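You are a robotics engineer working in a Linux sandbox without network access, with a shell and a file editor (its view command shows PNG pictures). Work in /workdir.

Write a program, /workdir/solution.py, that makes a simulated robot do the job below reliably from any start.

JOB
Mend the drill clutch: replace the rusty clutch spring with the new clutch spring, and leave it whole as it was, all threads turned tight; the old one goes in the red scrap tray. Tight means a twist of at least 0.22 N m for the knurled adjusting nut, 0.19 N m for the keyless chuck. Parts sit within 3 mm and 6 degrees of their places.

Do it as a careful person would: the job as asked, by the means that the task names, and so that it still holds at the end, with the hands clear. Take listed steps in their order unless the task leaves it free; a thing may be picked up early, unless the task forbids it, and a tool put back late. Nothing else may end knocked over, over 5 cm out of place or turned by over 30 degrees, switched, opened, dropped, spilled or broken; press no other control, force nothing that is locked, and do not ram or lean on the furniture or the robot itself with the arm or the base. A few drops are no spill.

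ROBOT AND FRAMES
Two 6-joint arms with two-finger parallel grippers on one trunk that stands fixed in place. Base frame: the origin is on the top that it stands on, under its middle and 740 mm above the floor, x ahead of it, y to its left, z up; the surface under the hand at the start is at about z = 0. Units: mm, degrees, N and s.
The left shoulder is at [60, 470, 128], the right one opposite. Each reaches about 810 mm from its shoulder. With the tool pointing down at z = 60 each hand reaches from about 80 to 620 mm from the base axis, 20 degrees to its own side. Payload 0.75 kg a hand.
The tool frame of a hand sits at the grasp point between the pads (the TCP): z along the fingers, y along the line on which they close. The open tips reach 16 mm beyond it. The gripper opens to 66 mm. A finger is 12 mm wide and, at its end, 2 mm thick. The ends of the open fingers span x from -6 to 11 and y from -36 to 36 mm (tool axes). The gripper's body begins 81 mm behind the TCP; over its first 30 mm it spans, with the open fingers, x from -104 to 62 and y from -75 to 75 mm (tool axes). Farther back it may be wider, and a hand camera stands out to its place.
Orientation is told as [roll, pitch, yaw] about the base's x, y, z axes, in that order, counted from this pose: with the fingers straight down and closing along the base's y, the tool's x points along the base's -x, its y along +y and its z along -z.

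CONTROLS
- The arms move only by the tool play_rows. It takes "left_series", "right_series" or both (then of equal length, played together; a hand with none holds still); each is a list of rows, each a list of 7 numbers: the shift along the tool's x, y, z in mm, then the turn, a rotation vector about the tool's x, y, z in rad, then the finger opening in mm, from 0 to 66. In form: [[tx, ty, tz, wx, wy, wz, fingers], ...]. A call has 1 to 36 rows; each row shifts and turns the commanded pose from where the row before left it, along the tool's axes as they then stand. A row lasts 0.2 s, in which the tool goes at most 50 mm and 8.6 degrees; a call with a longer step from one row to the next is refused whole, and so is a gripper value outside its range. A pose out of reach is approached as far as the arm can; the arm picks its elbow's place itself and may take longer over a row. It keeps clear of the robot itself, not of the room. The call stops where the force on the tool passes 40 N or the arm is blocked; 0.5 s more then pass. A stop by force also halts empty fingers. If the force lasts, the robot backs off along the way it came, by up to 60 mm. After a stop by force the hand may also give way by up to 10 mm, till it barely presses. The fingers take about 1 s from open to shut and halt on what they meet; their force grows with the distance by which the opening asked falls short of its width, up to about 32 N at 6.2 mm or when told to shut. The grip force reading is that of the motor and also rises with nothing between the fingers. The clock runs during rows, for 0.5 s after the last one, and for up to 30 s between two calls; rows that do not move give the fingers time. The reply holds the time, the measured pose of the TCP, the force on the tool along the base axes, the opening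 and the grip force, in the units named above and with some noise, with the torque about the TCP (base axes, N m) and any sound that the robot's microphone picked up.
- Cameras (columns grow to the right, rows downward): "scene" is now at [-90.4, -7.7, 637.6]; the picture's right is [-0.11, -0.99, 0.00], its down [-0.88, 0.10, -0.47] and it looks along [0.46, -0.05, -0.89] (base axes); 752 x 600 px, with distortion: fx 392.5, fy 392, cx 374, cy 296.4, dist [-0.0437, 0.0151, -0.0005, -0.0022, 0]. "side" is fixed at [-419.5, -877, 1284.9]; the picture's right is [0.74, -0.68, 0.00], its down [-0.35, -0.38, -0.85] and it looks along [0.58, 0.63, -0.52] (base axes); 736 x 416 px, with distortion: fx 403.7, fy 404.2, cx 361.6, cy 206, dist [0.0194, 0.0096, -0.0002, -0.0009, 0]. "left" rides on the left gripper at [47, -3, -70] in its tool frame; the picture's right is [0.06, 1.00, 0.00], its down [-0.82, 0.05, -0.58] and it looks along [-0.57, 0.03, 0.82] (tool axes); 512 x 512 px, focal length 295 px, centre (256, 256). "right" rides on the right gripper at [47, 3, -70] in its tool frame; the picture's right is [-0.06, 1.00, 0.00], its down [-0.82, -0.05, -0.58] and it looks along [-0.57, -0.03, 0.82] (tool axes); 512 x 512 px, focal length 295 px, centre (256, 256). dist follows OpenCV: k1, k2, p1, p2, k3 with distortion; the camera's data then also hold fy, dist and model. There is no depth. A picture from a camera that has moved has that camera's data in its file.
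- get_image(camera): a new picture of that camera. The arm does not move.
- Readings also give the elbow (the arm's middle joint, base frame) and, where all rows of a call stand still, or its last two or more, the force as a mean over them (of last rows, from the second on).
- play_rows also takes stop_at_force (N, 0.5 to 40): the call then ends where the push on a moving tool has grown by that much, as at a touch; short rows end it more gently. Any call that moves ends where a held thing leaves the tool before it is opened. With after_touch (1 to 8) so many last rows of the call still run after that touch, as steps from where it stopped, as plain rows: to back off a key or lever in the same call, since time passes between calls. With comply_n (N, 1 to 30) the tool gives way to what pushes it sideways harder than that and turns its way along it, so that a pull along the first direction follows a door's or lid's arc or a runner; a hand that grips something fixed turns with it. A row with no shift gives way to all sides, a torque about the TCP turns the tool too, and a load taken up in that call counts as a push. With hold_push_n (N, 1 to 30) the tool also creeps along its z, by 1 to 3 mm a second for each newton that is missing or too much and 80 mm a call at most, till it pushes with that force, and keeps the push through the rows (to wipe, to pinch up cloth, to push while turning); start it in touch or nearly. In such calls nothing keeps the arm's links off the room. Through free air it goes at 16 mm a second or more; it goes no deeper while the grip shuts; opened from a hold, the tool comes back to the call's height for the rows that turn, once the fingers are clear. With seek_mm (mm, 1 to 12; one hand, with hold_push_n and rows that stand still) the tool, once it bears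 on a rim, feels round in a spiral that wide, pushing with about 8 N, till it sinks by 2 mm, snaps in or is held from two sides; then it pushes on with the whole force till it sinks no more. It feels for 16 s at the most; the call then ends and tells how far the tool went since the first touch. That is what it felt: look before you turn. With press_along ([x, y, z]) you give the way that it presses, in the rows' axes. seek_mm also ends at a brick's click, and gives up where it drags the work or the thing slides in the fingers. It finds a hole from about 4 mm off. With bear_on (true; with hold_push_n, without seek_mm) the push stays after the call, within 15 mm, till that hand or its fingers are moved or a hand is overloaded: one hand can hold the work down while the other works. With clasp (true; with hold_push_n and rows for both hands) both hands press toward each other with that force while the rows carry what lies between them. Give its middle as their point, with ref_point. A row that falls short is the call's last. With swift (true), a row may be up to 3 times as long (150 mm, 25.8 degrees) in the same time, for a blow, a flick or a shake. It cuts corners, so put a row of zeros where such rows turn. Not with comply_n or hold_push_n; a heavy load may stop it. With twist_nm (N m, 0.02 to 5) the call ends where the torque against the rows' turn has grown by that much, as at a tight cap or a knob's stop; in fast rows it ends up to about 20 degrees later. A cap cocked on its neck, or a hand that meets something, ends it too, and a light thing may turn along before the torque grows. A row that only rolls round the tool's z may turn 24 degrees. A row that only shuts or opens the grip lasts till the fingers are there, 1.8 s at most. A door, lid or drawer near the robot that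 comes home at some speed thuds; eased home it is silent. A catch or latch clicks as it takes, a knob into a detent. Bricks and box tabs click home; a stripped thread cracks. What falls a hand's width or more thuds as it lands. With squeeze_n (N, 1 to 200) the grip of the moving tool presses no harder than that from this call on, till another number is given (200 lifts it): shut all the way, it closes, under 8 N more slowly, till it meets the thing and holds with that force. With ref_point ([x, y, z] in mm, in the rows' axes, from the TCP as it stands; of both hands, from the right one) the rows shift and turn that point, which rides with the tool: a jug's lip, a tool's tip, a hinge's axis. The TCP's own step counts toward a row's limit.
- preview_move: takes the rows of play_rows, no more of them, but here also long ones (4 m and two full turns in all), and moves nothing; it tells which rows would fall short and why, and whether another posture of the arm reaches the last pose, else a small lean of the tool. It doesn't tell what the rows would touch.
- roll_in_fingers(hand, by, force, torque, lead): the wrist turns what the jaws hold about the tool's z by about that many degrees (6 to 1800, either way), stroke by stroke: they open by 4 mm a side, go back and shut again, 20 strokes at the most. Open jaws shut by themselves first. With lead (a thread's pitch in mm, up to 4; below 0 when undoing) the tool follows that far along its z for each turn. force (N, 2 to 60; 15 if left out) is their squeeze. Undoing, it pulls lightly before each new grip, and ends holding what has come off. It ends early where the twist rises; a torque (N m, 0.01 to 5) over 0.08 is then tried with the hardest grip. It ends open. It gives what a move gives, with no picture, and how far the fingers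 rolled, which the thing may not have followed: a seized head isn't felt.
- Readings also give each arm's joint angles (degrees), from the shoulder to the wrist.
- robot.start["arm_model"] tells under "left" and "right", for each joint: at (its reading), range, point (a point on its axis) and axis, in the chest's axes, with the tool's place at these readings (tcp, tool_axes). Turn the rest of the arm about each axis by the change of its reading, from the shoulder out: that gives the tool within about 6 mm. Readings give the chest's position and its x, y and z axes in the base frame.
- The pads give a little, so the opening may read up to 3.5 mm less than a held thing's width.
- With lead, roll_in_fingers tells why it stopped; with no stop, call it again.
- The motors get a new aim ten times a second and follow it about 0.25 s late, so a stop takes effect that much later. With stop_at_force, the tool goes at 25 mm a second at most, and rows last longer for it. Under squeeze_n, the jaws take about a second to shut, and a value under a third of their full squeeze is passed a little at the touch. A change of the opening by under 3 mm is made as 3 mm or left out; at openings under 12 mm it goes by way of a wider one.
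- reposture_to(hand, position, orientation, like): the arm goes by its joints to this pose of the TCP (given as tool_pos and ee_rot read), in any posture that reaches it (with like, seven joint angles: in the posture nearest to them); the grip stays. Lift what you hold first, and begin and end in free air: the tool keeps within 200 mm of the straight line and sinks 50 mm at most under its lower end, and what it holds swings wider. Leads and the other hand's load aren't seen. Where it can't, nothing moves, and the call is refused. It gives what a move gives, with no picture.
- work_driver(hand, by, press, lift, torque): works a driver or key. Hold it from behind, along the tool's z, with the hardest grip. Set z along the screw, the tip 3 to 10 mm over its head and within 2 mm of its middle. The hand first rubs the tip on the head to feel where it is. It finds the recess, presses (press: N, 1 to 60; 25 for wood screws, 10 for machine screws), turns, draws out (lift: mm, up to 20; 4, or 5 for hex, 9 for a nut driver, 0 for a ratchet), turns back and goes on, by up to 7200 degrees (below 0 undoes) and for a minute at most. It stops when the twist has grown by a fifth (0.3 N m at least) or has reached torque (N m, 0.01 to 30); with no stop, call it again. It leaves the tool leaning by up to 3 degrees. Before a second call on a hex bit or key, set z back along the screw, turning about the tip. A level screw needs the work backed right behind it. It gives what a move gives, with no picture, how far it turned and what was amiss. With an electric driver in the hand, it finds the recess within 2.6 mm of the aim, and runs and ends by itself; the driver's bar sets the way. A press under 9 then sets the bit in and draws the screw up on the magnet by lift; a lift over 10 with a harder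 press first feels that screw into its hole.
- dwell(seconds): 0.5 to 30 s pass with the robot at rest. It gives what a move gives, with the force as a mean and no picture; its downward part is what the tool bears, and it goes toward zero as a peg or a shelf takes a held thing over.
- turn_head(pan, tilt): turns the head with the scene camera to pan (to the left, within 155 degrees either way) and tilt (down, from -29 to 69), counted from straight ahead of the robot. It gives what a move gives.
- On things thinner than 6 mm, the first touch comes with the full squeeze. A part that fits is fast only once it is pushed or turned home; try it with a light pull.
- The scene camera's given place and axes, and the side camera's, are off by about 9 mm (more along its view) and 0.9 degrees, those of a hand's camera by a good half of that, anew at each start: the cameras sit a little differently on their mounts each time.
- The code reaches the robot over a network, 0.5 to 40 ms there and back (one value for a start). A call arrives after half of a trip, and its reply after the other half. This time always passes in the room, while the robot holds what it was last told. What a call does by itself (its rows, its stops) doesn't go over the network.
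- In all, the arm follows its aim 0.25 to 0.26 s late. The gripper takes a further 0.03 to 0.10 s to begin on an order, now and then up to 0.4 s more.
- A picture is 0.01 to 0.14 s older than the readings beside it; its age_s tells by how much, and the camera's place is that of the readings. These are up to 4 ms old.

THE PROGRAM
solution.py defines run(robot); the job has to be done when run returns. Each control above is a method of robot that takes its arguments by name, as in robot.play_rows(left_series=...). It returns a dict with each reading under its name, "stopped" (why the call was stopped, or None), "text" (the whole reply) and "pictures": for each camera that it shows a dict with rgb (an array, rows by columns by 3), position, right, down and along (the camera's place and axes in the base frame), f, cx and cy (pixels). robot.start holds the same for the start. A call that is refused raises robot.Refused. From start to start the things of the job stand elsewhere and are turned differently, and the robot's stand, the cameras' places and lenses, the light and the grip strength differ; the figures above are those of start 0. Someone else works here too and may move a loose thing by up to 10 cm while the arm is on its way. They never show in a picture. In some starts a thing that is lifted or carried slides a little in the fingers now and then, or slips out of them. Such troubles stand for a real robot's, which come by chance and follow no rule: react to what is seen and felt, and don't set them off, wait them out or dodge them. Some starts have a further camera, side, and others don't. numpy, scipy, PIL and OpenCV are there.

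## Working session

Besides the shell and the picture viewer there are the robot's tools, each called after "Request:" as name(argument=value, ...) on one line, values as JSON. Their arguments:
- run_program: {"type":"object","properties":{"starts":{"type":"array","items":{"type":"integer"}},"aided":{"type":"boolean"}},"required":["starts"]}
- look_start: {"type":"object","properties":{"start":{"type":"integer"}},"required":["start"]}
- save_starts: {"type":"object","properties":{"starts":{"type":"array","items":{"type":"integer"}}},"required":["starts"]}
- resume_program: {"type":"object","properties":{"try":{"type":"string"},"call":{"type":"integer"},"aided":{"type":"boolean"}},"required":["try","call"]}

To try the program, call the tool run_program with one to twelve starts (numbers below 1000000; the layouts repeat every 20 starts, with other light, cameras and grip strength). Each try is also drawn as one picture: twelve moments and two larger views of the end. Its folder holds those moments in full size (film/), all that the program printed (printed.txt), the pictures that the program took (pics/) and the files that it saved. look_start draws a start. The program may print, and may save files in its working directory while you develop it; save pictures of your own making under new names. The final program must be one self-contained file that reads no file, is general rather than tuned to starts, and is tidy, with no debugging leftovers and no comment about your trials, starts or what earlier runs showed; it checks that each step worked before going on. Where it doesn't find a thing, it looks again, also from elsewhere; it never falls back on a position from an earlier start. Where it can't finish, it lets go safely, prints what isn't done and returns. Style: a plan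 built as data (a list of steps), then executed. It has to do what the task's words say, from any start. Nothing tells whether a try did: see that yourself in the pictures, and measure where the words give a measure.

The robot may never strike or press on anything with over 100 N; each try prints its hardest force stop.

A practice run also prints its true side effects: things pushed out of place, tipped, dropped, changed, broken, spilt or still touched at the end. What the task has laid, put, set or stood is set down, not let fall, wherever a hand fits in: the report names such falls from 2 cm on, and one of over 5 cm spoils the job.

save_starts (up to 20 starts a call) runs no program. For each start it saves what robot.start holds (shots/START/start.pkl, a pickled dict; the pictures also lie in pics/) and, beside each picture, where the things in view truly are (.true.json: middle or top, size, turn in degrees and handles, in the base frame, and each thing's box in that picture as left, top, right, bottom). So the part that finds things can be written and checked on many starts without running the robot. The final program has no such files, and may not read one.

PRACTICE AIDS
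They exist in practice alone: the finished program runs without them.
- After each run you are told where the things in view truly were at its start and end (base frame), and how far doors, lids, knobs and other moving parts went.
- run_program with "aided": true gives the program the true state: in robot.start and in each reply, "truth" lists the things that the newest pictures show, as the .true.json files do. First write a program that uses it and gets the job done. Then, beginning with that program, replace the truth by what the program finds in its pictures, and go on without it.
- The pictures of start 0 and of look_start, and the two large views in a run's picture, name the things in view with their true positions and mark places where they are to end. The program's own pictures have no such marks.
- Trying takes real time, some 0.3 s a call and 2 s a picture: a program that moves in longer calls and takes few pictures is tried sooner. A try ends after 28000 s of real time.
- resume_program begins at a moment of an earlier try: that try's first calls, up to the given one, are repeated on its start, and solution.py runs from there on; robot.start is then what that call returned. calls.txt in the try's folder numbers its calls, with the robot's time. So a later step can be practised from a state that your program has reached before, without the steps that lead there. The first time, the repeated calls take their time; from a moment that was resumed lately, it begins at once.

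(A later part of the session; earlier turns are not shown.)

View /workdir/pics/a.png

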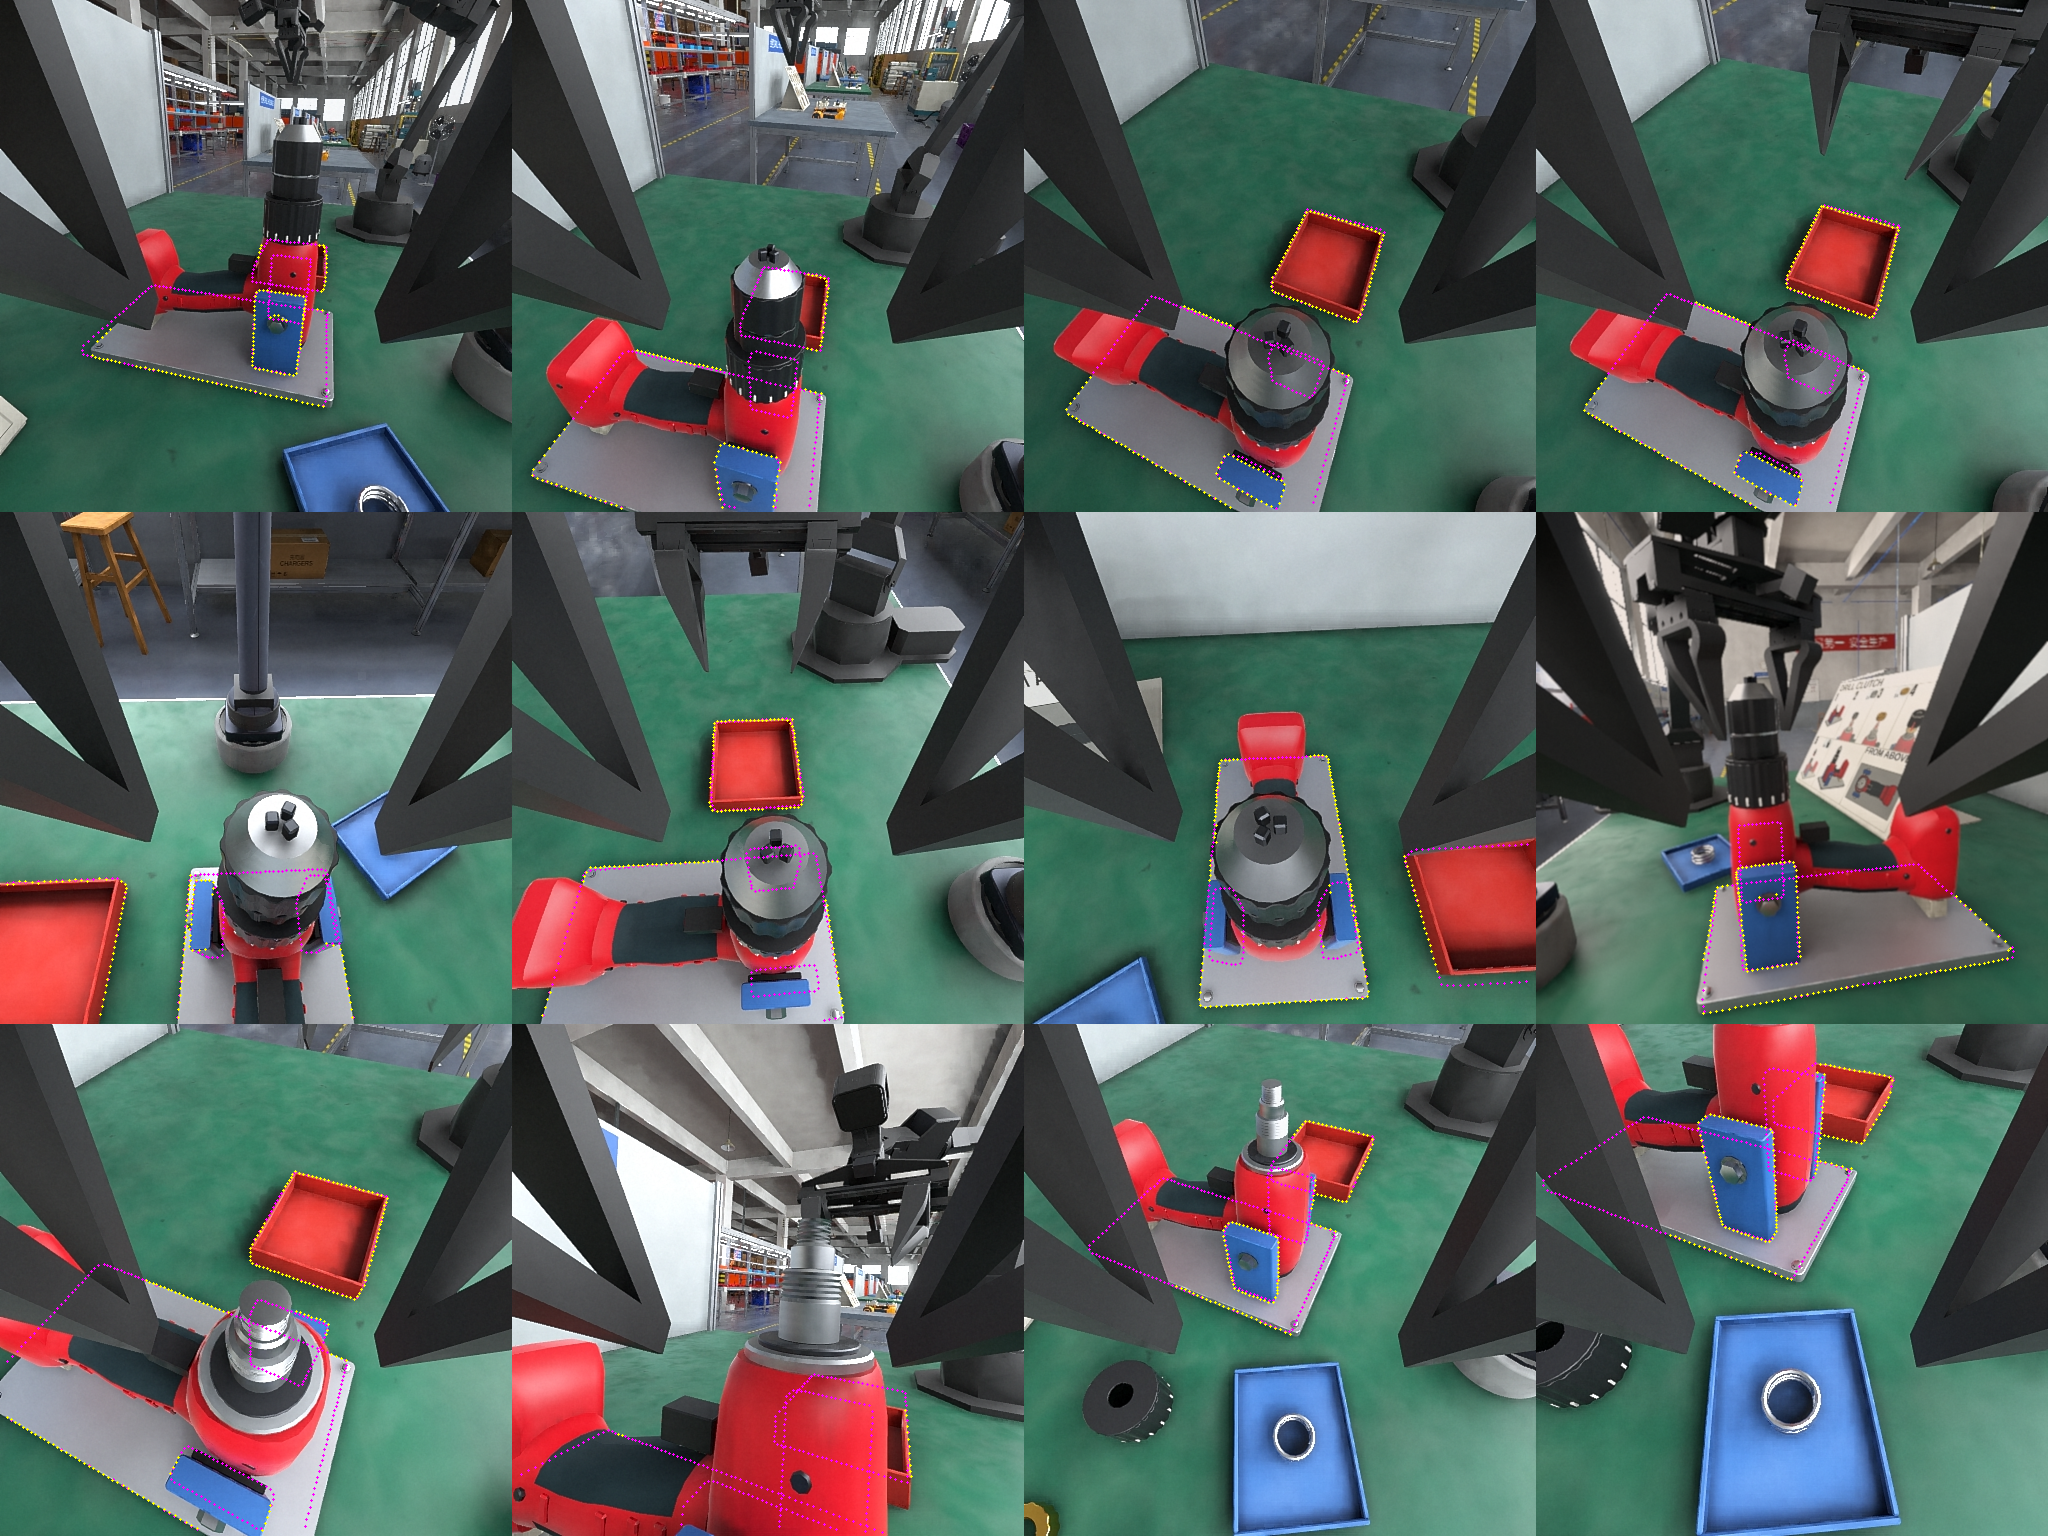

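```bash
cd /workdir; ls; ls runs; ls dev; cat dev/base1.py; cat dev/kin.py
```

```text
dev
pics
runs
shots
solution.py
start0
002_start0
003_start0
004_start0
005_start0
006_start0
007_start0
008_start0
009_start0
an1.py
an2.py
an3.py
base0.py
base1.py
kin.py
mont.py
vis0.py
import numpy as np, cv2, pickle, time
from scipy.spatial.transform import Rotation as Rot
R0=np.diag([-1.,1,-1])
def rpy2R(rpy): return Rot.from_euler('xyz',rpy,degrees=True).as_matrix()@R0
def R2rpy(R): return Rot.from_matrix(R@R0).as_euler('xyz',degrees=True)
class Dev:
    def __init__(s,robot):
        s.r=robot; s.last=robot.start; s.log=[]; s.n=0
        s.w={h:robot.start[h+'_width'] for h in('left','right')}
        s.cmd={h:s.pose(h) for h in('left','right')}
    def sync(s,h): s.cmd[h]=s.pose(h)
    def pose(s,h): return np.array(s.last[h+'_tool_pos'],float), rpy2R(s.last[h+'_ee_rot'])
    def call(s,name,**k):
        try: o=getattr(s.r,name)(**k)
        except s.r.Refused as e:
            print('REFUSED',name,e); return None
        if 'left_tool_pos' in o: s.last=o
        s.n+=1
        s.log.append((name,k,{a:b for a,b in o.items()},dict(s.cmd)))
        return o
    def extra(s,o):
        return [l for l in o['text'].split('\n') if not any(l.startswith(k) for k in('left_','right_','chest','clock','head','left joints','right joints'))]
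    def show(s,h,tag=''):
        o=s.last
        print(s.n,tag,'t',o['clock'],h[0],'p',o[h+'_tool_pos'],'r',o[h+'_ee_rot'],'F',o[h+'_force'],'T',o[h+'_torque'],'w',o[h+'_width'],o[h+'_grip_force'],'q',o[h+'_joint angles'],o['stopped'],s.extra(o))
    def rows(s,h,p,R,w=None,step=30,dstep=6):
        p0,R0_=s.cmd[h]
        if w is not None: s.w[h]=w
        rv=Rot.from_matrix(R0_.T@R).as_rotvec()
        n=int(max(1,np.ceil(np.linalg.norm(p-p0)/step),np.ceil(np.degrees(np.linalg.norm(rv))/dstep)))
        out=[]
        for i in range(n):
            Ri=R0_@Rot.from_rotvec(rv*i/n).as_matrix()
            out.append([*map(float,Ri.T@(p-p0)/n),*map(float,rv/n),float(s.w[h])])
        s.cmd[h]=(p,R)
        return out
    def go(s,h,p,rpy,w=None,step=30,dstep=6,tag='',wait=0,**k):
        R=rpy2R(rpy) if np.ndim(rpy)==1 else rpy
        rows=s.rows(h,np.array(p,float),R,w,step,dstep)+[[0,0,0,0,0,0,float(s.w[h])]]*wait
        for i in range(0,len(rows),36):
            o=s.call('play_rows',**{h+'_series':rows[i:i+36]},**k)
        s.show(h,tag+' go %s %s'%(np.round(p,1),np.round(R2rpy(R),1)))
        return o
    def rel(s,h,dp,w=None,**k):
        return s.go(h,s.cmd[h][0]+np.array(dp,float),s.cmd[h][1],w,**k)
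    def grip(s,h,w,**k):
        s.w[h]=w
        o=s.call('play_rows',**{h+'_series':[[0,0,0,0,0,0,w]]},**k); s.show(h,'grip %s'%w); return o
    def roll(s,h,**k):
        o=s.call('roll_in_fingers',hand=h,**k); s.show(h,'roll %s'%k); return o
    def pic(s,c,tr=()):
        o=s.call('get_image',camera=c)
        for t in o.get('truth',[]):
            if any(k in t['name'] for k in tr): print('   truth',t)
        return o['pictures'][c]
    def save(s):
        pickle.dump(s.log,open('log.pkl','wb'))
def spin(d,h,deg,dz=0,step=20,**k):
    """deg>0 clockwise from above (about tool z); dz along tool z"""
    n=int(np.ceil(abs(deg)/step))
    rows=[[0,0,dz/n,0,0,float(np.radians(deg/n)),float(d.w[h])]]*n
    p,R=d.cmd[h]
    d.cmd[h]=(p+R[:,2]*dz,R@Rot.from_rotvec([0,0,np.radians(deg)]).as_matrix())
    o=d.call('play_rows',**{h+'_series':rows},**k); d.show(h,'spin %s'%deg); return o
def goto(d,h,p,rpy,n=3,tol=1.0,**k):
    p=np.array(p,float); R=rpy2R(rpy)
    d.go(h,p+getattr(d,'off',0),R,**k)
    for i in range(n):
        e=p-d.pose(h)[0]
        if np.abs(e).max()<tol: break
        d.rel(h,0.7*e)
import numpy as np,pickle
from scipy.spatial.transform import Rotation as Rot
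R0=np.diag([-1.,1,-1])
def rpy2R(rpy): return Rot.from_euler('xyz',rpy,degrees=True).as_matrix()@R0
def R2rpy(R): return Rot.from_matrix(R@R0).as_euler('xyz',degrees=True)
IDX=[0,1,3,4,5,6]
class Chain:
    def __init__(s,start,h):
        m=start['arm_model'][h]; c=np.array([0,0,128.])
        s.at=np.array(m['at'])[IDX]; s.pt=np.array(m['point'])[IDX]+c
        s.ax=np.array(m['axis'])[IDX]; s.ax/=np.linalg.norm(s.ax,axis=1)[:,None]
        s.tcp=np.array(m['tcp'])+c; s.R=Rot.from_matrix(np.array(m['tool_axes']).T).as_matrix()
    def fk(s,q):
        R=np.eye(3); t=np.zeros(3); ax=[];pt=[]
        for i in range(6):
            ax.append(R@s.ax[i]); pt.append(R@s.pt[i]+t)
            Ri=Rot.from_rotvec(s.ax[i]*np.radians(q[i]-s.at[i])).as_matrix()
            t=t+R@(s.pt[i]-Ri@s.pt[i]); R=R@Ri
        p=R@s.tcp+t; ax=np.array(ax); pt=np.array(pt)
        J=np.vstack([np.cross(ax,p-pt).T,ax.T])
        return p,R@s.R,J
    def ik(s,p,R,q):
        q=np.array(q,float)
        for _ in range(50):
            p1,R1,J=s.fk(q)
            e=np.r_[p-p1,200*Rot.from_matrix(R@R1.T).as_rotvec()]
            J=J.copy(); J[3:]*=200
            d=np.linalg.solve(J.T@J+1*np.eye(6),J.T@e)
            q+=np.degrees(np.clip(d,-.2,.2))
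            if np.abs(d).max()<1e-6: break
        return q
```

```bash
cd /workdir; cat dev/vis0.py; cat dev/an3.py; cat dev/mont.py; cat solution.py | tail -60
```

```text
import numpy as np, cv2
from scipy.spatial.transform import Rotation as Rot

def pose(R=np.eye(3), p=(0,0,0)):
    T=np.eye(4); T[:3,:3]=R; T[:3,3]=p; return T
def inv(T): return pose(T[:3,:3].T,-T[:3,:3].T@T[:3,3])
def apply(T,X): return np.asarray(X,float)@T[:3,:3].T+T[:3,3]
def rotv(v): return Rot.from_rotvec(v).as_matrix()
def twist(x): return pose(rotv(x[3:]),x[:3])
def untwist(T): return np.r_[T[:3,3],Rot.from_matrix(T[:3,:3]).as_rotvec()]
def ramp(x,a,b): return np.clip((x-a)/(b-a),0,1)

class Picture:
    def __init__(s,d):
        s.rgb=np.asarray(d['rgb']).astype(np.float32)
        s.f,s.c=d['f'],np.array([d['cx'],d['cy']])
        s.told=pose(Rot.from_matrix(np.array([d['right'],d['down'],d['along']]).T).as_matrix(),d['position'])
        r,g,b=cv2.split(cv2.GaussianBlur(s.rgb,(0,0),0.7))
        a=(g-r)/(g+r+12); bb=(b-g)/(b+g+12); v=(r+g+b)/3
        s.a,s.b,s.v=a,bb,v
        c={}
        c['green']=ramp(a,.13,.2)*ramp(bb,.02,-.03)
        c['blue']=ramp(bb,.09,.16)*ramp(a,.05,.12)
        c['red']=ramp(a,-.28,-.38)
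        c['grey']=ramp(np.abs(a),.2,.13)*ramp(np.abs(bb),.16,.1)*ramp(v,60,80)
        for k in list(c): c['not '+k]=1-c[k]
        s.cls=c
    def project(s,X): return s.c+s.f*X[...,:2]/np.maximum(X[...,2:],1e-3)
    def sample(s,im,uv):
        return cv2.remap(im,uv[...,0].astype(np.float32),uv[...,1].astype(np.float32),cv2.INTER_LINEAR,borderMode=cv2.BORDER_REPLICATE)

def outline(V,eye,gap):
    """Points on the silhouette of the convex hull of V: index pairs and shares."""
    D=V-eye; D/=np.linalg.norm(D,axis=1)[:,None]
    w=D.mean(0); w/=np.linalg.norm(w)
    u=np.cross(w,[0.31,0.52,0.79]); u/=np.linalg.norm(u)
    P=np.c_[D@u,D@np.cross(w,u)]/np.maximum(D@w,.02)[:,None]
    h=cv2.convexHull((P*1000).astype(np.float32),returnPoints=False).ravel()
    i,j=h,np.roll(h,-1)
    L=np.linalg.norm(D[i]-D[j],axis=1); cum=np.r_[0,np.cumsum(L)]
    t=np.arange(gap/2,cum[-1],gap); k=np.searchsorted(cum,t)-1
    return i[k],j[k],(t-cum[k])/L[k]

def edges(pic,T,V,inside,outside,reach,gap=4):
    """T: object->camera."""
    i,j,t=outline(V,inv(T)[:3,3],gap/pic.f)
    X=V[i]+(V[j]-V[i])*t[:,None]
    C=apply(T,X); uv=pic.project(C)
    d=pic.project(apply(T,X+1e-3*(V[j]-V[i])))-uv
    n=np.c_[d[:,1],-d[:,0]]/np.linalg.norm(d,axis=1)[:,None]
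    ok=(C[:,2]>10)&(uv>3).all(1)&(uv<np.array(pic.rgb.shape[1::-1])-4).all(1)
    i,j,t,X,uv,n=[a[ok] for a in (i,j,t,X,uv,n)]
    if not len(X): return None
    s=np.arange(-reach-4,reach+5)
    P=uv[:,None]+n[:,None]*s[None,:,None]
    A=pic.sample(pic.cls[inside],P); B=pic.sample(pic.cls[outside],P)
    m=len(s)
    sc=(A[:,0:m-8]+A[:,1:m-7]+A[:,2:m-6])*(B[:,6:m-2]+B[:,7:m-1]+B[:,8:m])/9
    col=pic.sample(pic.rgb,P)
    step=np.linalg.norm(col[:,5:m-3]-col[:,3:m-5],axis=2)
    step=step/(step.max(1,keepdims=True)+1e-6)
    val=(sc>.6)*(sc+.5*step)*(1-.3*np.abs(s[4:-4])/reach)
    k=val.argmax(1); good=val.max(1)>0
    e=uv+n*s[4:-4][k][:,None]
    for _ in range(2):
        q=np.arange(-3.5,3.6,.5)
        col=pic.sample(pic.rgb,e[:,None]+n[:,None]*q[None,:,None])
        ci,co=col[:,:3].mean(1),col[:,-3:].mean(1); dd=co-ci
        y=np.clip(np.einsum('nkc,nc->nk',col-ci[:,None],dd)/(np.sum(dd*dd,1)+1e-6)[:,None],0,1)
        e=e+n*((.5-y[:,2:-2]).sum(1)*.5)[:,None]
    good&=(e>3).all(1)&(e<np.array(pic.rgb.shape[1::-1])-4).all(1)
    return dict(i=i[good],j=j[good],t=t[good],X=X[good],e=e[good],n=n[good],all=uv)

def rbox(x0,x1,y0,y1,z0,z1,r=0,ch=0):
    out=[]
    for z,ins in ((z0,0),(z1-ch,0),(z1,ch)):
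        for cx,cy,a0 in ((x1-r,y1-r,0),(x0+r,y1-r,90),(x0+r,y0+r,180),(x1-r,y0+r,270)):
            for a in np.radians(a0+np.array([0,30,60,90])):
                out.append([cx+(r-ins)*np.cos(a),cy+(r-ins)*np.sin(a),z])
    return np.array(out)
def lathe(*prof,n=36):
    a=np.arange(n)*2*np.pi/n
    return np.vstack([np.c_[r*np.cos(a),r*np.sin(a),np.full(n,z)] for r,z in prof])

def fit(pic,T0,solids,sig,reaches=(24,16,10,6,4,3),Ts=None):
    """camera pose in the object's frame; prior about T0 with sigmas sig (camera axes)"""
    T=T0.copy() if Ts is None else Ts.copy()
    W=np.diag(1/np.asarray(sig)**2)
    for reach in reaches:
        E=[edges(pic,inv(T),V,a,b,reach) for V,a,b in solids]
        Es=[e for e in E if e]
        if not Es: return None
        X,e,n=[np.vstack([q[k] for q in Es]) for k in 'Xen']
        for it in range(5):
            C=apply(inv(T),X); r=np.sum((pic.project(C)-e)*n,1)
            g=np.c_[n,-np.sum(n*C[:,:2],1)/C[:,2]]*pic.f/C[:,2:]
            J=-np.c_[g,np.cross(C,g)]
            sc=max(.5,reach/(2+it))
            w=1/(1+(r/sc)**2)**2/(1.0+(reach/4)**2)
            H=J.T@(J*w[:,None])
            T=T@twist(-np.linalg.solve(H+W,J.T@(w*r)+W@untwist(inv(T0)@T)))
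    return T,H,r,E
def draw(pic,E,k=2):
    im=cv2.resize(pic.rgb[:,:,::-1].astype(np.uint8),None,fx=k,fy=k,interpolation=cv2.INTER_CUBIC)
    for e in E:
        if not e: continue
        for p in e['all']: cv2.circle(im,tuple(np.round((p+.5)*k-.5).astype(int)),1,(255,0,255),-1)
        for p in e['e']: cv2.circle(im,tuple(np.round((p+.5)*k-.5).astype(int)),1,(0,255,255),-1)
    return cv2.rotate(im,cv2.ROTATE_180)
from vis0 import *
import pickle,glob
from mont import mont
np.set_printoptions(precision=2,suppress=True,linewidth=200)
def load(runs):
    out=[]
    for r in runs:
        last=None
        for ent in pickle.load(open(r+'/log.pkl','rb')):
            name,k,o=ent[:3]
            if 'left_tool_pos' in o: last=o
            if name=='get_image' and k['camera']!='scene': out.append((k['camera'],o['pictures'][k['camera']],last))
    return out
if __name__=='__main__':
    D=load(['../runs/002_start0','../runs/004_start0','../runs/009_start0'])
    S=[(rbox(-50,200,-70,70,0,8,4,1),'grey','green'),(rbox(-22,22,35,49,8,88,2.5,1),'blue','not blue'),(rbox(-22,22,-49,-35,8,88,2.5,1),'blue','not blue'),
       (rbox(-45,65,-265,-135,0,25,1,0),'red','green')]
    ims=[]
    for i in [4,7,9,11,13,15,17,21,-5,-8,-3,-2]:
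        h,d,o=D[i]; p=Picture(d); T0=inv(pose(p=[230,0,0]))@p.told
        T,H,r,E=fit(p,T0,S,[10,10,10,.05,.05,.05])
        print(i,h,untwist(inv(T0)@T)*[1,1,1,57.3,57.3,57.3],len(r),np.median(np.abs(r)))
        ims.append(draw(p,E,1))
    mont(ims,'../pics/a.png',4)
import sys,cv2,numpy as np,glob,os
def mont(files,out,cols=3,size=None,rot=False):
    ims=[]
    for f in files:
        im=cv2.imread(f) if isinstance(f,str) else f
        if rot: im=cv2.rotate(im,cv2.ROTATE_180)
        if size: im=cv2.resize(im,(size,size) if np.isscalar(size) else size,interpolation=cv2.INTER_CUBIC if (size if np.isscalar(size) else size[0])>im.shape[1] else cv2.INTER_AREA)
        im=np.ascontiguousarray(im)
        if isinstance(f,str): cv2.putText(im,os.path.basename(f)[:-4],(5,18),0,.6,(0,255,255),2)
        ims.append(im)
    h=max(i.shape[0] for i in ims); w=max(i.shape[1] for i in ims)
    ims=[np.pad(i,((0,h-i.shape[0]),(0,w-i.shape[1]),(0,0))) for i in ims]
    while len(ims)%cols: ims.append(np.zeros_like(ims[0]))
    cv2.imwrite(out,np.vstack([np.hstack(ims[r:r+cols]) for r in range(0,len(ims),cols)]))
if __name__=='__main__':
    out,cols,size,rot=sys.argv[1],int(sys.argv[2]),int(sys.argv[3]),int(sys.argv[4])
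    mont(sys.argv[5:],out,cols,size or None,rot)
        s.w[h]=w
        o=s.call('play_rows',**{h+'_series':[[0,0,0,0,0,0,w]]},**k); s.show(h,'grip %s'%w); return o
    def roll(s,h,**k):
        o=s.call('roll_in_fingers',hand=h,**k); s.show(h,'roll %s'%k); return o
    def pic(s,c,tr=()):
        o=s.call('get_image',camera=c)
        for t in o.get('truth',[]):
            if any(k in t['name'] for k in tr): print('   truth',t)
        return o['pictures'][c]
    def save(s):
        pickle.dump(s.log,open('log.pkl','wb'))
def spin(d,h,deg,dz=0,step=20,**k):
    """deg>0 clockwise from above (about tool z); dz along tool z"""
    n=int(np.ceil(abs(deg)/step))
    rows=[[0,0,dz/n,0,0,float(np.radians(deg/n)),float(d.w[h])]]*n
    p,R=d.cmd[h]
    d.cmd[h]=(p+R[:,2]*dz,R@Rot.from_rotvec([0,0,np.radians(deg)]).as_matrix())
    o=d.call('play_rows',**{h+'_series':rows},**k); d.show(h,'spin %s'%deg); return o
def goto(d,h,p,rpy,n=3,tol=1.0,**k):
    p=np.array(p,float); R=rpy2R(rpy)
    d.go(h,p+getattr(d,'off',0),R,**k)
    for i in range(n):
        e=p-d.pose(h)[0]
        if np.abs(e).max()<tol: break
        d.rel(h,0.7*e)
def run(robot):
    d=Dev(robot)
    L='left'
    d.cmd[L]=(np.array([230,0,216.2]),rpy2R([0,0,-70])); d.w[L]=0
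    d.rel(L,[0,0,15])
    d.go(L,[260,180,220],[0,0,-60],step=25);
    d.go(L,[285,280,60],[0,0,-50]); d.pic(L,['nut'])
    d.rel(L,[0,0,-50],step=4,stop_at_force=6); d.pic(L,['nut']); d.sync(L)
    d.grip(L,66); d.pic(L,['nut'])
    d.rel(L,[0,0,40]);  d.pic(L,['nut'])
    d.rel(L,[0,0,60]);  d.pic(L,['nut'])
    d.go(L,[250,150,200],[0,-20,-70]);  d.pic(L)
    d.go(L,[225,30,160],[0,-50,-70]);  d.pic(L,['nut','rusty'])
    d.go(L,[225,30,220],[0,-20,-70]);  d.pic(L,['nut','rusty'])
    d.go(L,[230,0,230],[0,0,-70]); d.pic(L)
    d.go(L,[230,0,173],[0,0,-70],w=50,step=8); d.pic(L); d.pic('right',['rusty'])
    d.grip(L,0,squeeze_n=15); d.pic(L,['rusty'])
    for i in range(4):
        d.rel(L,[0,0,12],step=4); d.pic(L,['rusty'])
    d.go(L,[200,150,220],[0,0,-60],step=25);
    d.go(L,[110,260,60],[0,0,-70]); d.pic(L,['rusty'])
    d.rel(L,[0,0,-50],step=4,stop_at_force=6); d.pic(L,['rusty']); d.sync(L)
    d.grip(L,50); d.pic(L,['rusty'])
    d.rel(L,[0,0,40],w=66);  d.pic(L,['rusty'])
    d.rel(L,[0,0,90]);  d.pic(L,['rusty'])
    d.go(L,[250,150,200],[0,-20,-70]);  d.pic(L)
    d.go(L,[225,30,150],[0,-55,-70]);  d.pic(L)
    d.go(L,[225,30,220],[0,-20,-70]);  d.pic(L)
    d.go(L,[230,0,230],[0,0,-70]); d.pic(L)
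    d.go(L,[230,0,190],[0,0,-70]); d.pic(L); d.pic('right')
    d.go(L,[230,0,230],[0,0,-70]);
    d.go(L,[160,151,200],[0,0,-70]); d.pic(L)
    d.go(L,[145,151,110],[0,0,-70]); d.pic(L)
    d.go(L,[145,151,60],[0,0,-70]); d.pic(L); d.pic('scene')
    d.save()
```

View /workdir/start0/pics/000_scene.png

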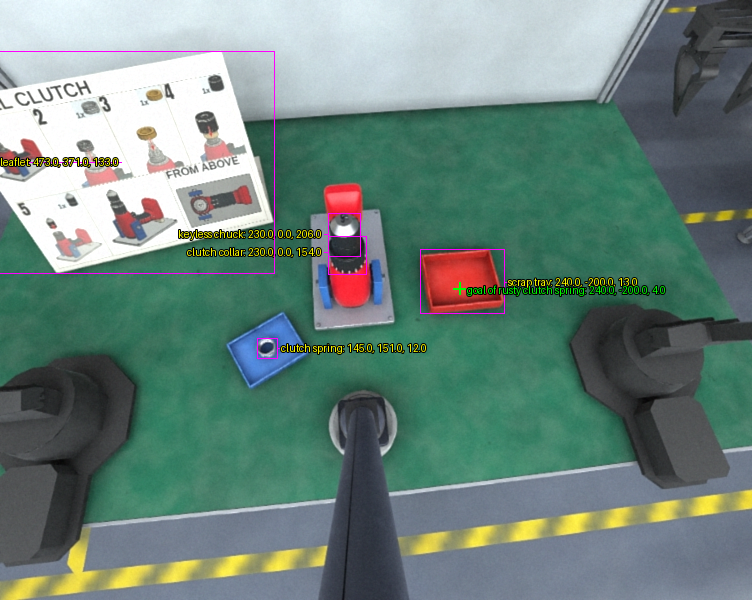

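```bash
cd /workdir; ls runs/009_start0/pics | head -80; tail -30 runs/009_start0/printed.txt | cut -c1-330; python3 dev/mont.py pics/a.png 5 380 1 $(ls runs/009_start0/pics/*left.png | tail -20)
```

```text
268_left.json
268_left.png
272_left.json
272_left.png
274_left.json
274_left.png
277_left.json
277_left.png
279_left.json
279_left.png
281_left.json
281_left.png
283_left.json
283_left.png
285_left.json
285_left.png
287_left.json
287_left.png
289_left.json
289_left.png
291_left.json
291_left.png
292_right.json
292_right.png
294_left.json
294_left.png
297_left.json
297_left.png
299_left.json
299_left.png
301_left.json
301_left.png
303_left.json
303_left.png
306_left.json
306_left.png
308_left.json
308_left.png
310_left.json
310_left.png
312_left.json
312_left.png
314_left.json
314_left.png
317_left.json
317_left.png
319_left.json
319_left.png
321_left.json
321_left.png
323_left.json
323_left.png
325_left.json
325_left.png
326_right.json
326_right.png
329_left.json
329_left.png
331_left.json
331_left.png
333_left.json
333_left.png
334_scene.json
334_scene.png
24 grip 0 t 282.0 l p [231.9, -0.5, 161.6] r [0.3, 1.8, -70.1] F [5.1, -13.9, 1.5] T [0.12, 0.1, 0.02] w 30.8 15.6 q [70.1, 31.5, 0.0, 56.9, -0.3, 93.4, -0.1] None []
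   truth {'name': 'rusty clutch spring', 'centre': [230.0, 0.0, 148.0], 'size': [32.0, 32.0, 16.0], 'yaw': -90.0, 'tilt': 0, 'foot_top_z': [140.0, 156.0]}
26  go [230.   0. 185.] [  0.   0. -70.] t 283.2 l p [231.7, 0.4, 171.5] r [0.4, 1.9, -70.1] F [-0.4, 1.8, -6.3] T [-0.25, -0.06, -0.01] w 30.8 15.6 q [70.1, 31.4, 0.0, 55.1, -0.4, 95.4, -0.1] None []
   truth {'name': 'rusty clutch spring', 'centre': [229.0, 1.0, 158.0], 'size': [32.0, 32.0, 16.0], 'yaw': -90.0, 'tilt': 0, 'foot_top_z': [150.0, 166.0]}
28  go [230.   0. 197.] [  0.   0. -70.] t 284.3 l p [231.5, 0.8, 186.9] r [0.4, 1.6, -70.1] F [-2.5, 6.7, -7.0] T [-0.28, -0.1, 0.01] w 30.8 15.5 q [70.1, 31.4, 0.0, 52.2, -0.4, 98.0, -0.1] None []
   truth {'name': 'rusty clutch spring', 'centre': [229.0, 1.0, 173.0], 'size': [32.0, 32.0, 16.0], 'yaw': -90.0, 'tilt': 0, 'foot_top_z': [165.0, 181.0]}
30  go [230.   0. 209.] [  0.   0. -70.] t 285.5 l p [231.6, 0.8, 202.4] r [0.4, 1.0, -70.0] F [-4.7, 13.6, -6.0] T [-0.31, -0.1, -0.04] w 30.8 16.4 q [70.1, 31.4, 0.0, 49.1, -0.4, 100.5, -0.1] None []
   truth {'name': 'rusty clutch spring', 'centre': [229.0, 1.0, 189.0], 'size': [32.0, 32.0, 16.0], 'yaw': -90.0, 'tilt': 1, 'foot_top_z': [181.0, 197.0]}
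32  go [230.   0. 221.] [  0.   0. -70.] t 286.7 l p [231.5, 0.0, 219.2] r [0.4, 0.6, -70.0] F [-4.2, 10.6, -5.3] T [-0.13, -0.06, 0.0] w 30.8 15.1 q [70.1, 32.3, 0.0, 44.4, -0.4, 103.9, -0.1] None []
   truth {'name': 'rusty clutch spring', 'centre': [229.0, 0.0, 206.0], 'size': [32.0, 32.0, 16.0], 'yaw': -90.0, 'tilt': 1, 'foot_top_z': [197.0, 214.0]}
34  go [200 150 220] [  0.   0. -60.] t 288.7 l p [200.1, 146.4, 216.9] r [0.5, 0.8, -60.2] F [3.9, -9.0, 3.7] T [0.23, 0.17, -0.04] w 30.8 15.5 q [66.8, -0.7, 0.0, 93.0, -0.4, 88.6, 6.6] None []
35  go [110 260  60] [  0.   0. -70.] t 290.8 l p [112.4, 258.8, 60.4] r [0.3, 0.7, -69.9] F [2.2, -7.7, 0.1] T [0.23, 0.1, 0.02] w 30.8 15.4 q [76.3, -15.9, 0.0, 141.1, -0.3, 55.6, 6.5] None []
   truth {'name': 'rusty clutch spring', 'centre': [109.0, 261.0, 47.0], 'size': [32.0, 32.0, 16.0], 'yaw': -89.0, 'tilt': 1, 'foot_top_z': [38.0, 55.0]}
37  go [110. 260.  10.] [  0.   0. -70.] t 294.0 l p [111.9, 258.3, 20.2] r [0.2, -0.3, -70.2] F [0.7, -3.2, -4.7] T [-0.33, -0.12, -0.08] w 30.8 15.4 q [76.4, -9.9, 0.0, 145.4, -0.3, 44.3, 6.4] stopped in row 13 (left hand): the force on the tool changed by as much as was asked; the commanded pose now lies on the row's line, as
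   truth {'name': 'rusty clutch spring', 'centre': [109.0, 261.0, 8.0], 'size': [32.0, 32.0, 16.0], 'yaw': -89.0, 'tilt': 0, 'foot_top_z': [0.0, 16.0]}
39 grip 50 t 295.8 l p [111.6, 258.3, 20.3] r [0.1, -0.2, -70.3] F [-1.6, 2.7, 0.0] T [-0.06, -0.08, -0.05] w 49.9 0.1 q [76.4, -9.9, 0.0, 145.4, -0.2, 44.4, 6.2] None []
   truth {'name': 'rusty clutch spring', 'centre': [109.0, 261.0, 8.0], 'size': [32.0, 32.0, 16.0], 'yaw': -89.0, 'tilt': 0, 'foot_top_z': [0.0, 16.0]}
41  go [111.9 258.3  60.2] [  0.2  -0.3 -70.2] t 296.8 l p [111.4, 263.2, 58.3] r [0.5, 0.5, -69.7] F [0.5, 0.4, -6.1] T [-0.24, -0.02, -0.01] w 65.8 0.1 q [76.4, -16.6, 0.0, 142.2, -0.5, 55.0, 7.0] None []
   truth {'name': 'rusty clutch spring', 'centre': [109.0, 261.0, 8.0], 'size': [32.0, 32.0, 16.0], 'yaw': -89.0, 'tilt': 0, 'foot_top_z': [0.0, 16.0]}
43  go [111.9 258.3 150.2] [  0.2  -0.3 -70.2] t 297.9 l p [110.6, 262.2, 146.9] r [0.6, 0.6, -69.8] F [0.0, -0.5, -4.9] T [-0.21, -0.07, -0.02] w 65.8 0.1 q [76.9, -25.1, 0.0, 130.2, -0.6, 75.6, 7.2] None []
   truth {'name': 'rusty clutch spring', 'centre': [109.0, 261.0, 8.0], 'size': [32.0, 32.0, 16.0], 'yaw': -89.0, 'tilt': 0, 'foot_top_z': [0.0, 16.0]}
45  go [250 150 200] [  0. -20. -70.] t 299.9 l p [248.4, 154.8, 197.9] r [0.1, -18.8, -70.0] F [-3.9, 5.8, -2.2] T [0.26, 0.13, -0.08] w 65.8 0.1 q [56.9, -9.7, 0.0, 108.7, 4.6, 62.8, -14.6] None []
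47  go [225  30 150] [  0. -55. -70.] t 301.7 l p [226.6, 31.1, 153.4] r [-0.2, -54.5, -69.3] F [1.4, -1.7, 4.9] T [0.18, 0.19, -0.02] w 65.8 0.1 q [69.0, -1.3, 0.0, 123.5, 7.3, 3.3, -7.5] None []
49  go [225  30 220] [  0. -20. -70.] t 303.5 l p [226.1, 33.6, 217.2] r [0.2, -19.2, -69.7] F [-3.0, 9.1, -4.4] T [-0.12, -0.14, 0.02] w 65.8 0.0 q [69.2, 8.2, 0.0, 83.9, 0.0, 68.8, -0.6] None []
51  go [230   0 230] [  0.   0. -70.] t 304.8 l p [231.2, 1.9, 228.5] r [0.2, 0.6, -69.7] F [-6.1, 15.0, -6.9] T [-0.18, -0.08, -0.03] w 65.8 0.1 q [70.0, 32.4, 0.0, 42.3, -0.2, 106.0, 0.2] None []
53  go [230   0 190] [  0.   0. -70.] t 305.8 l p [232.0, -0.6, 178.3] r [0.2, 2.0, -69.8] F [8.0, -20.0, 3.4] T [0.23, 0.1, -0.04] w 65.8 0.0 q [70.0, 32.0, 0.0, 52.9, -0.2, 97.2, 0.2] None []
56  go [230   0 230] [  0.   0. -70.] t 306.8 l p [230.4, 1.7, 227.6] r [0.2, 0.6, -69.7] F [-5.6, 16.1, -8.0] T [-0.21, -0.06, -0.01] w 65.8 0.0 q [70.1, 32.3, 0.0, 42.6, -0.2, 105.7, 0.3] None []
57  go [160 151 200] [  0.   0. -70.] t 308.5 l p [160.2, 149.1, 197.9] r [0.3, 1.1, -69.7] F [2.4, -9.4, 2.8] T [0.24, 0.07, 0.03] w 65.8 0.1 q [72.8, -3.3, 0.0, 99.7, -0.2, 84.8, 3.0] None []
59  go [145 151 110] [  0.   0. -70.] t 309.8 l p [145.4, 151.9, 115.1] r [0.2, 0.0, -69.7] F [0.2, -0.9, 3.8] T [0.25, 0.11, -0.02] w 65.8 0.0 q [75.1, -1.4, 0.0, 113.8, -0.2, 67.6, 5.4] None []
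61  go [145 151  60] [  0.   0. -70.] t 310.8 l p [145.0, 151.4, 65.5] r [0.1, 0.0, -69.7] F [0.3, -1.9, 3.2] T [0.18, 0.11, 0.02] w 65.8 0.1 q [75.1, 3.1, 0.0, 119.0, -0.1, 58.0, 5.4] None []
```

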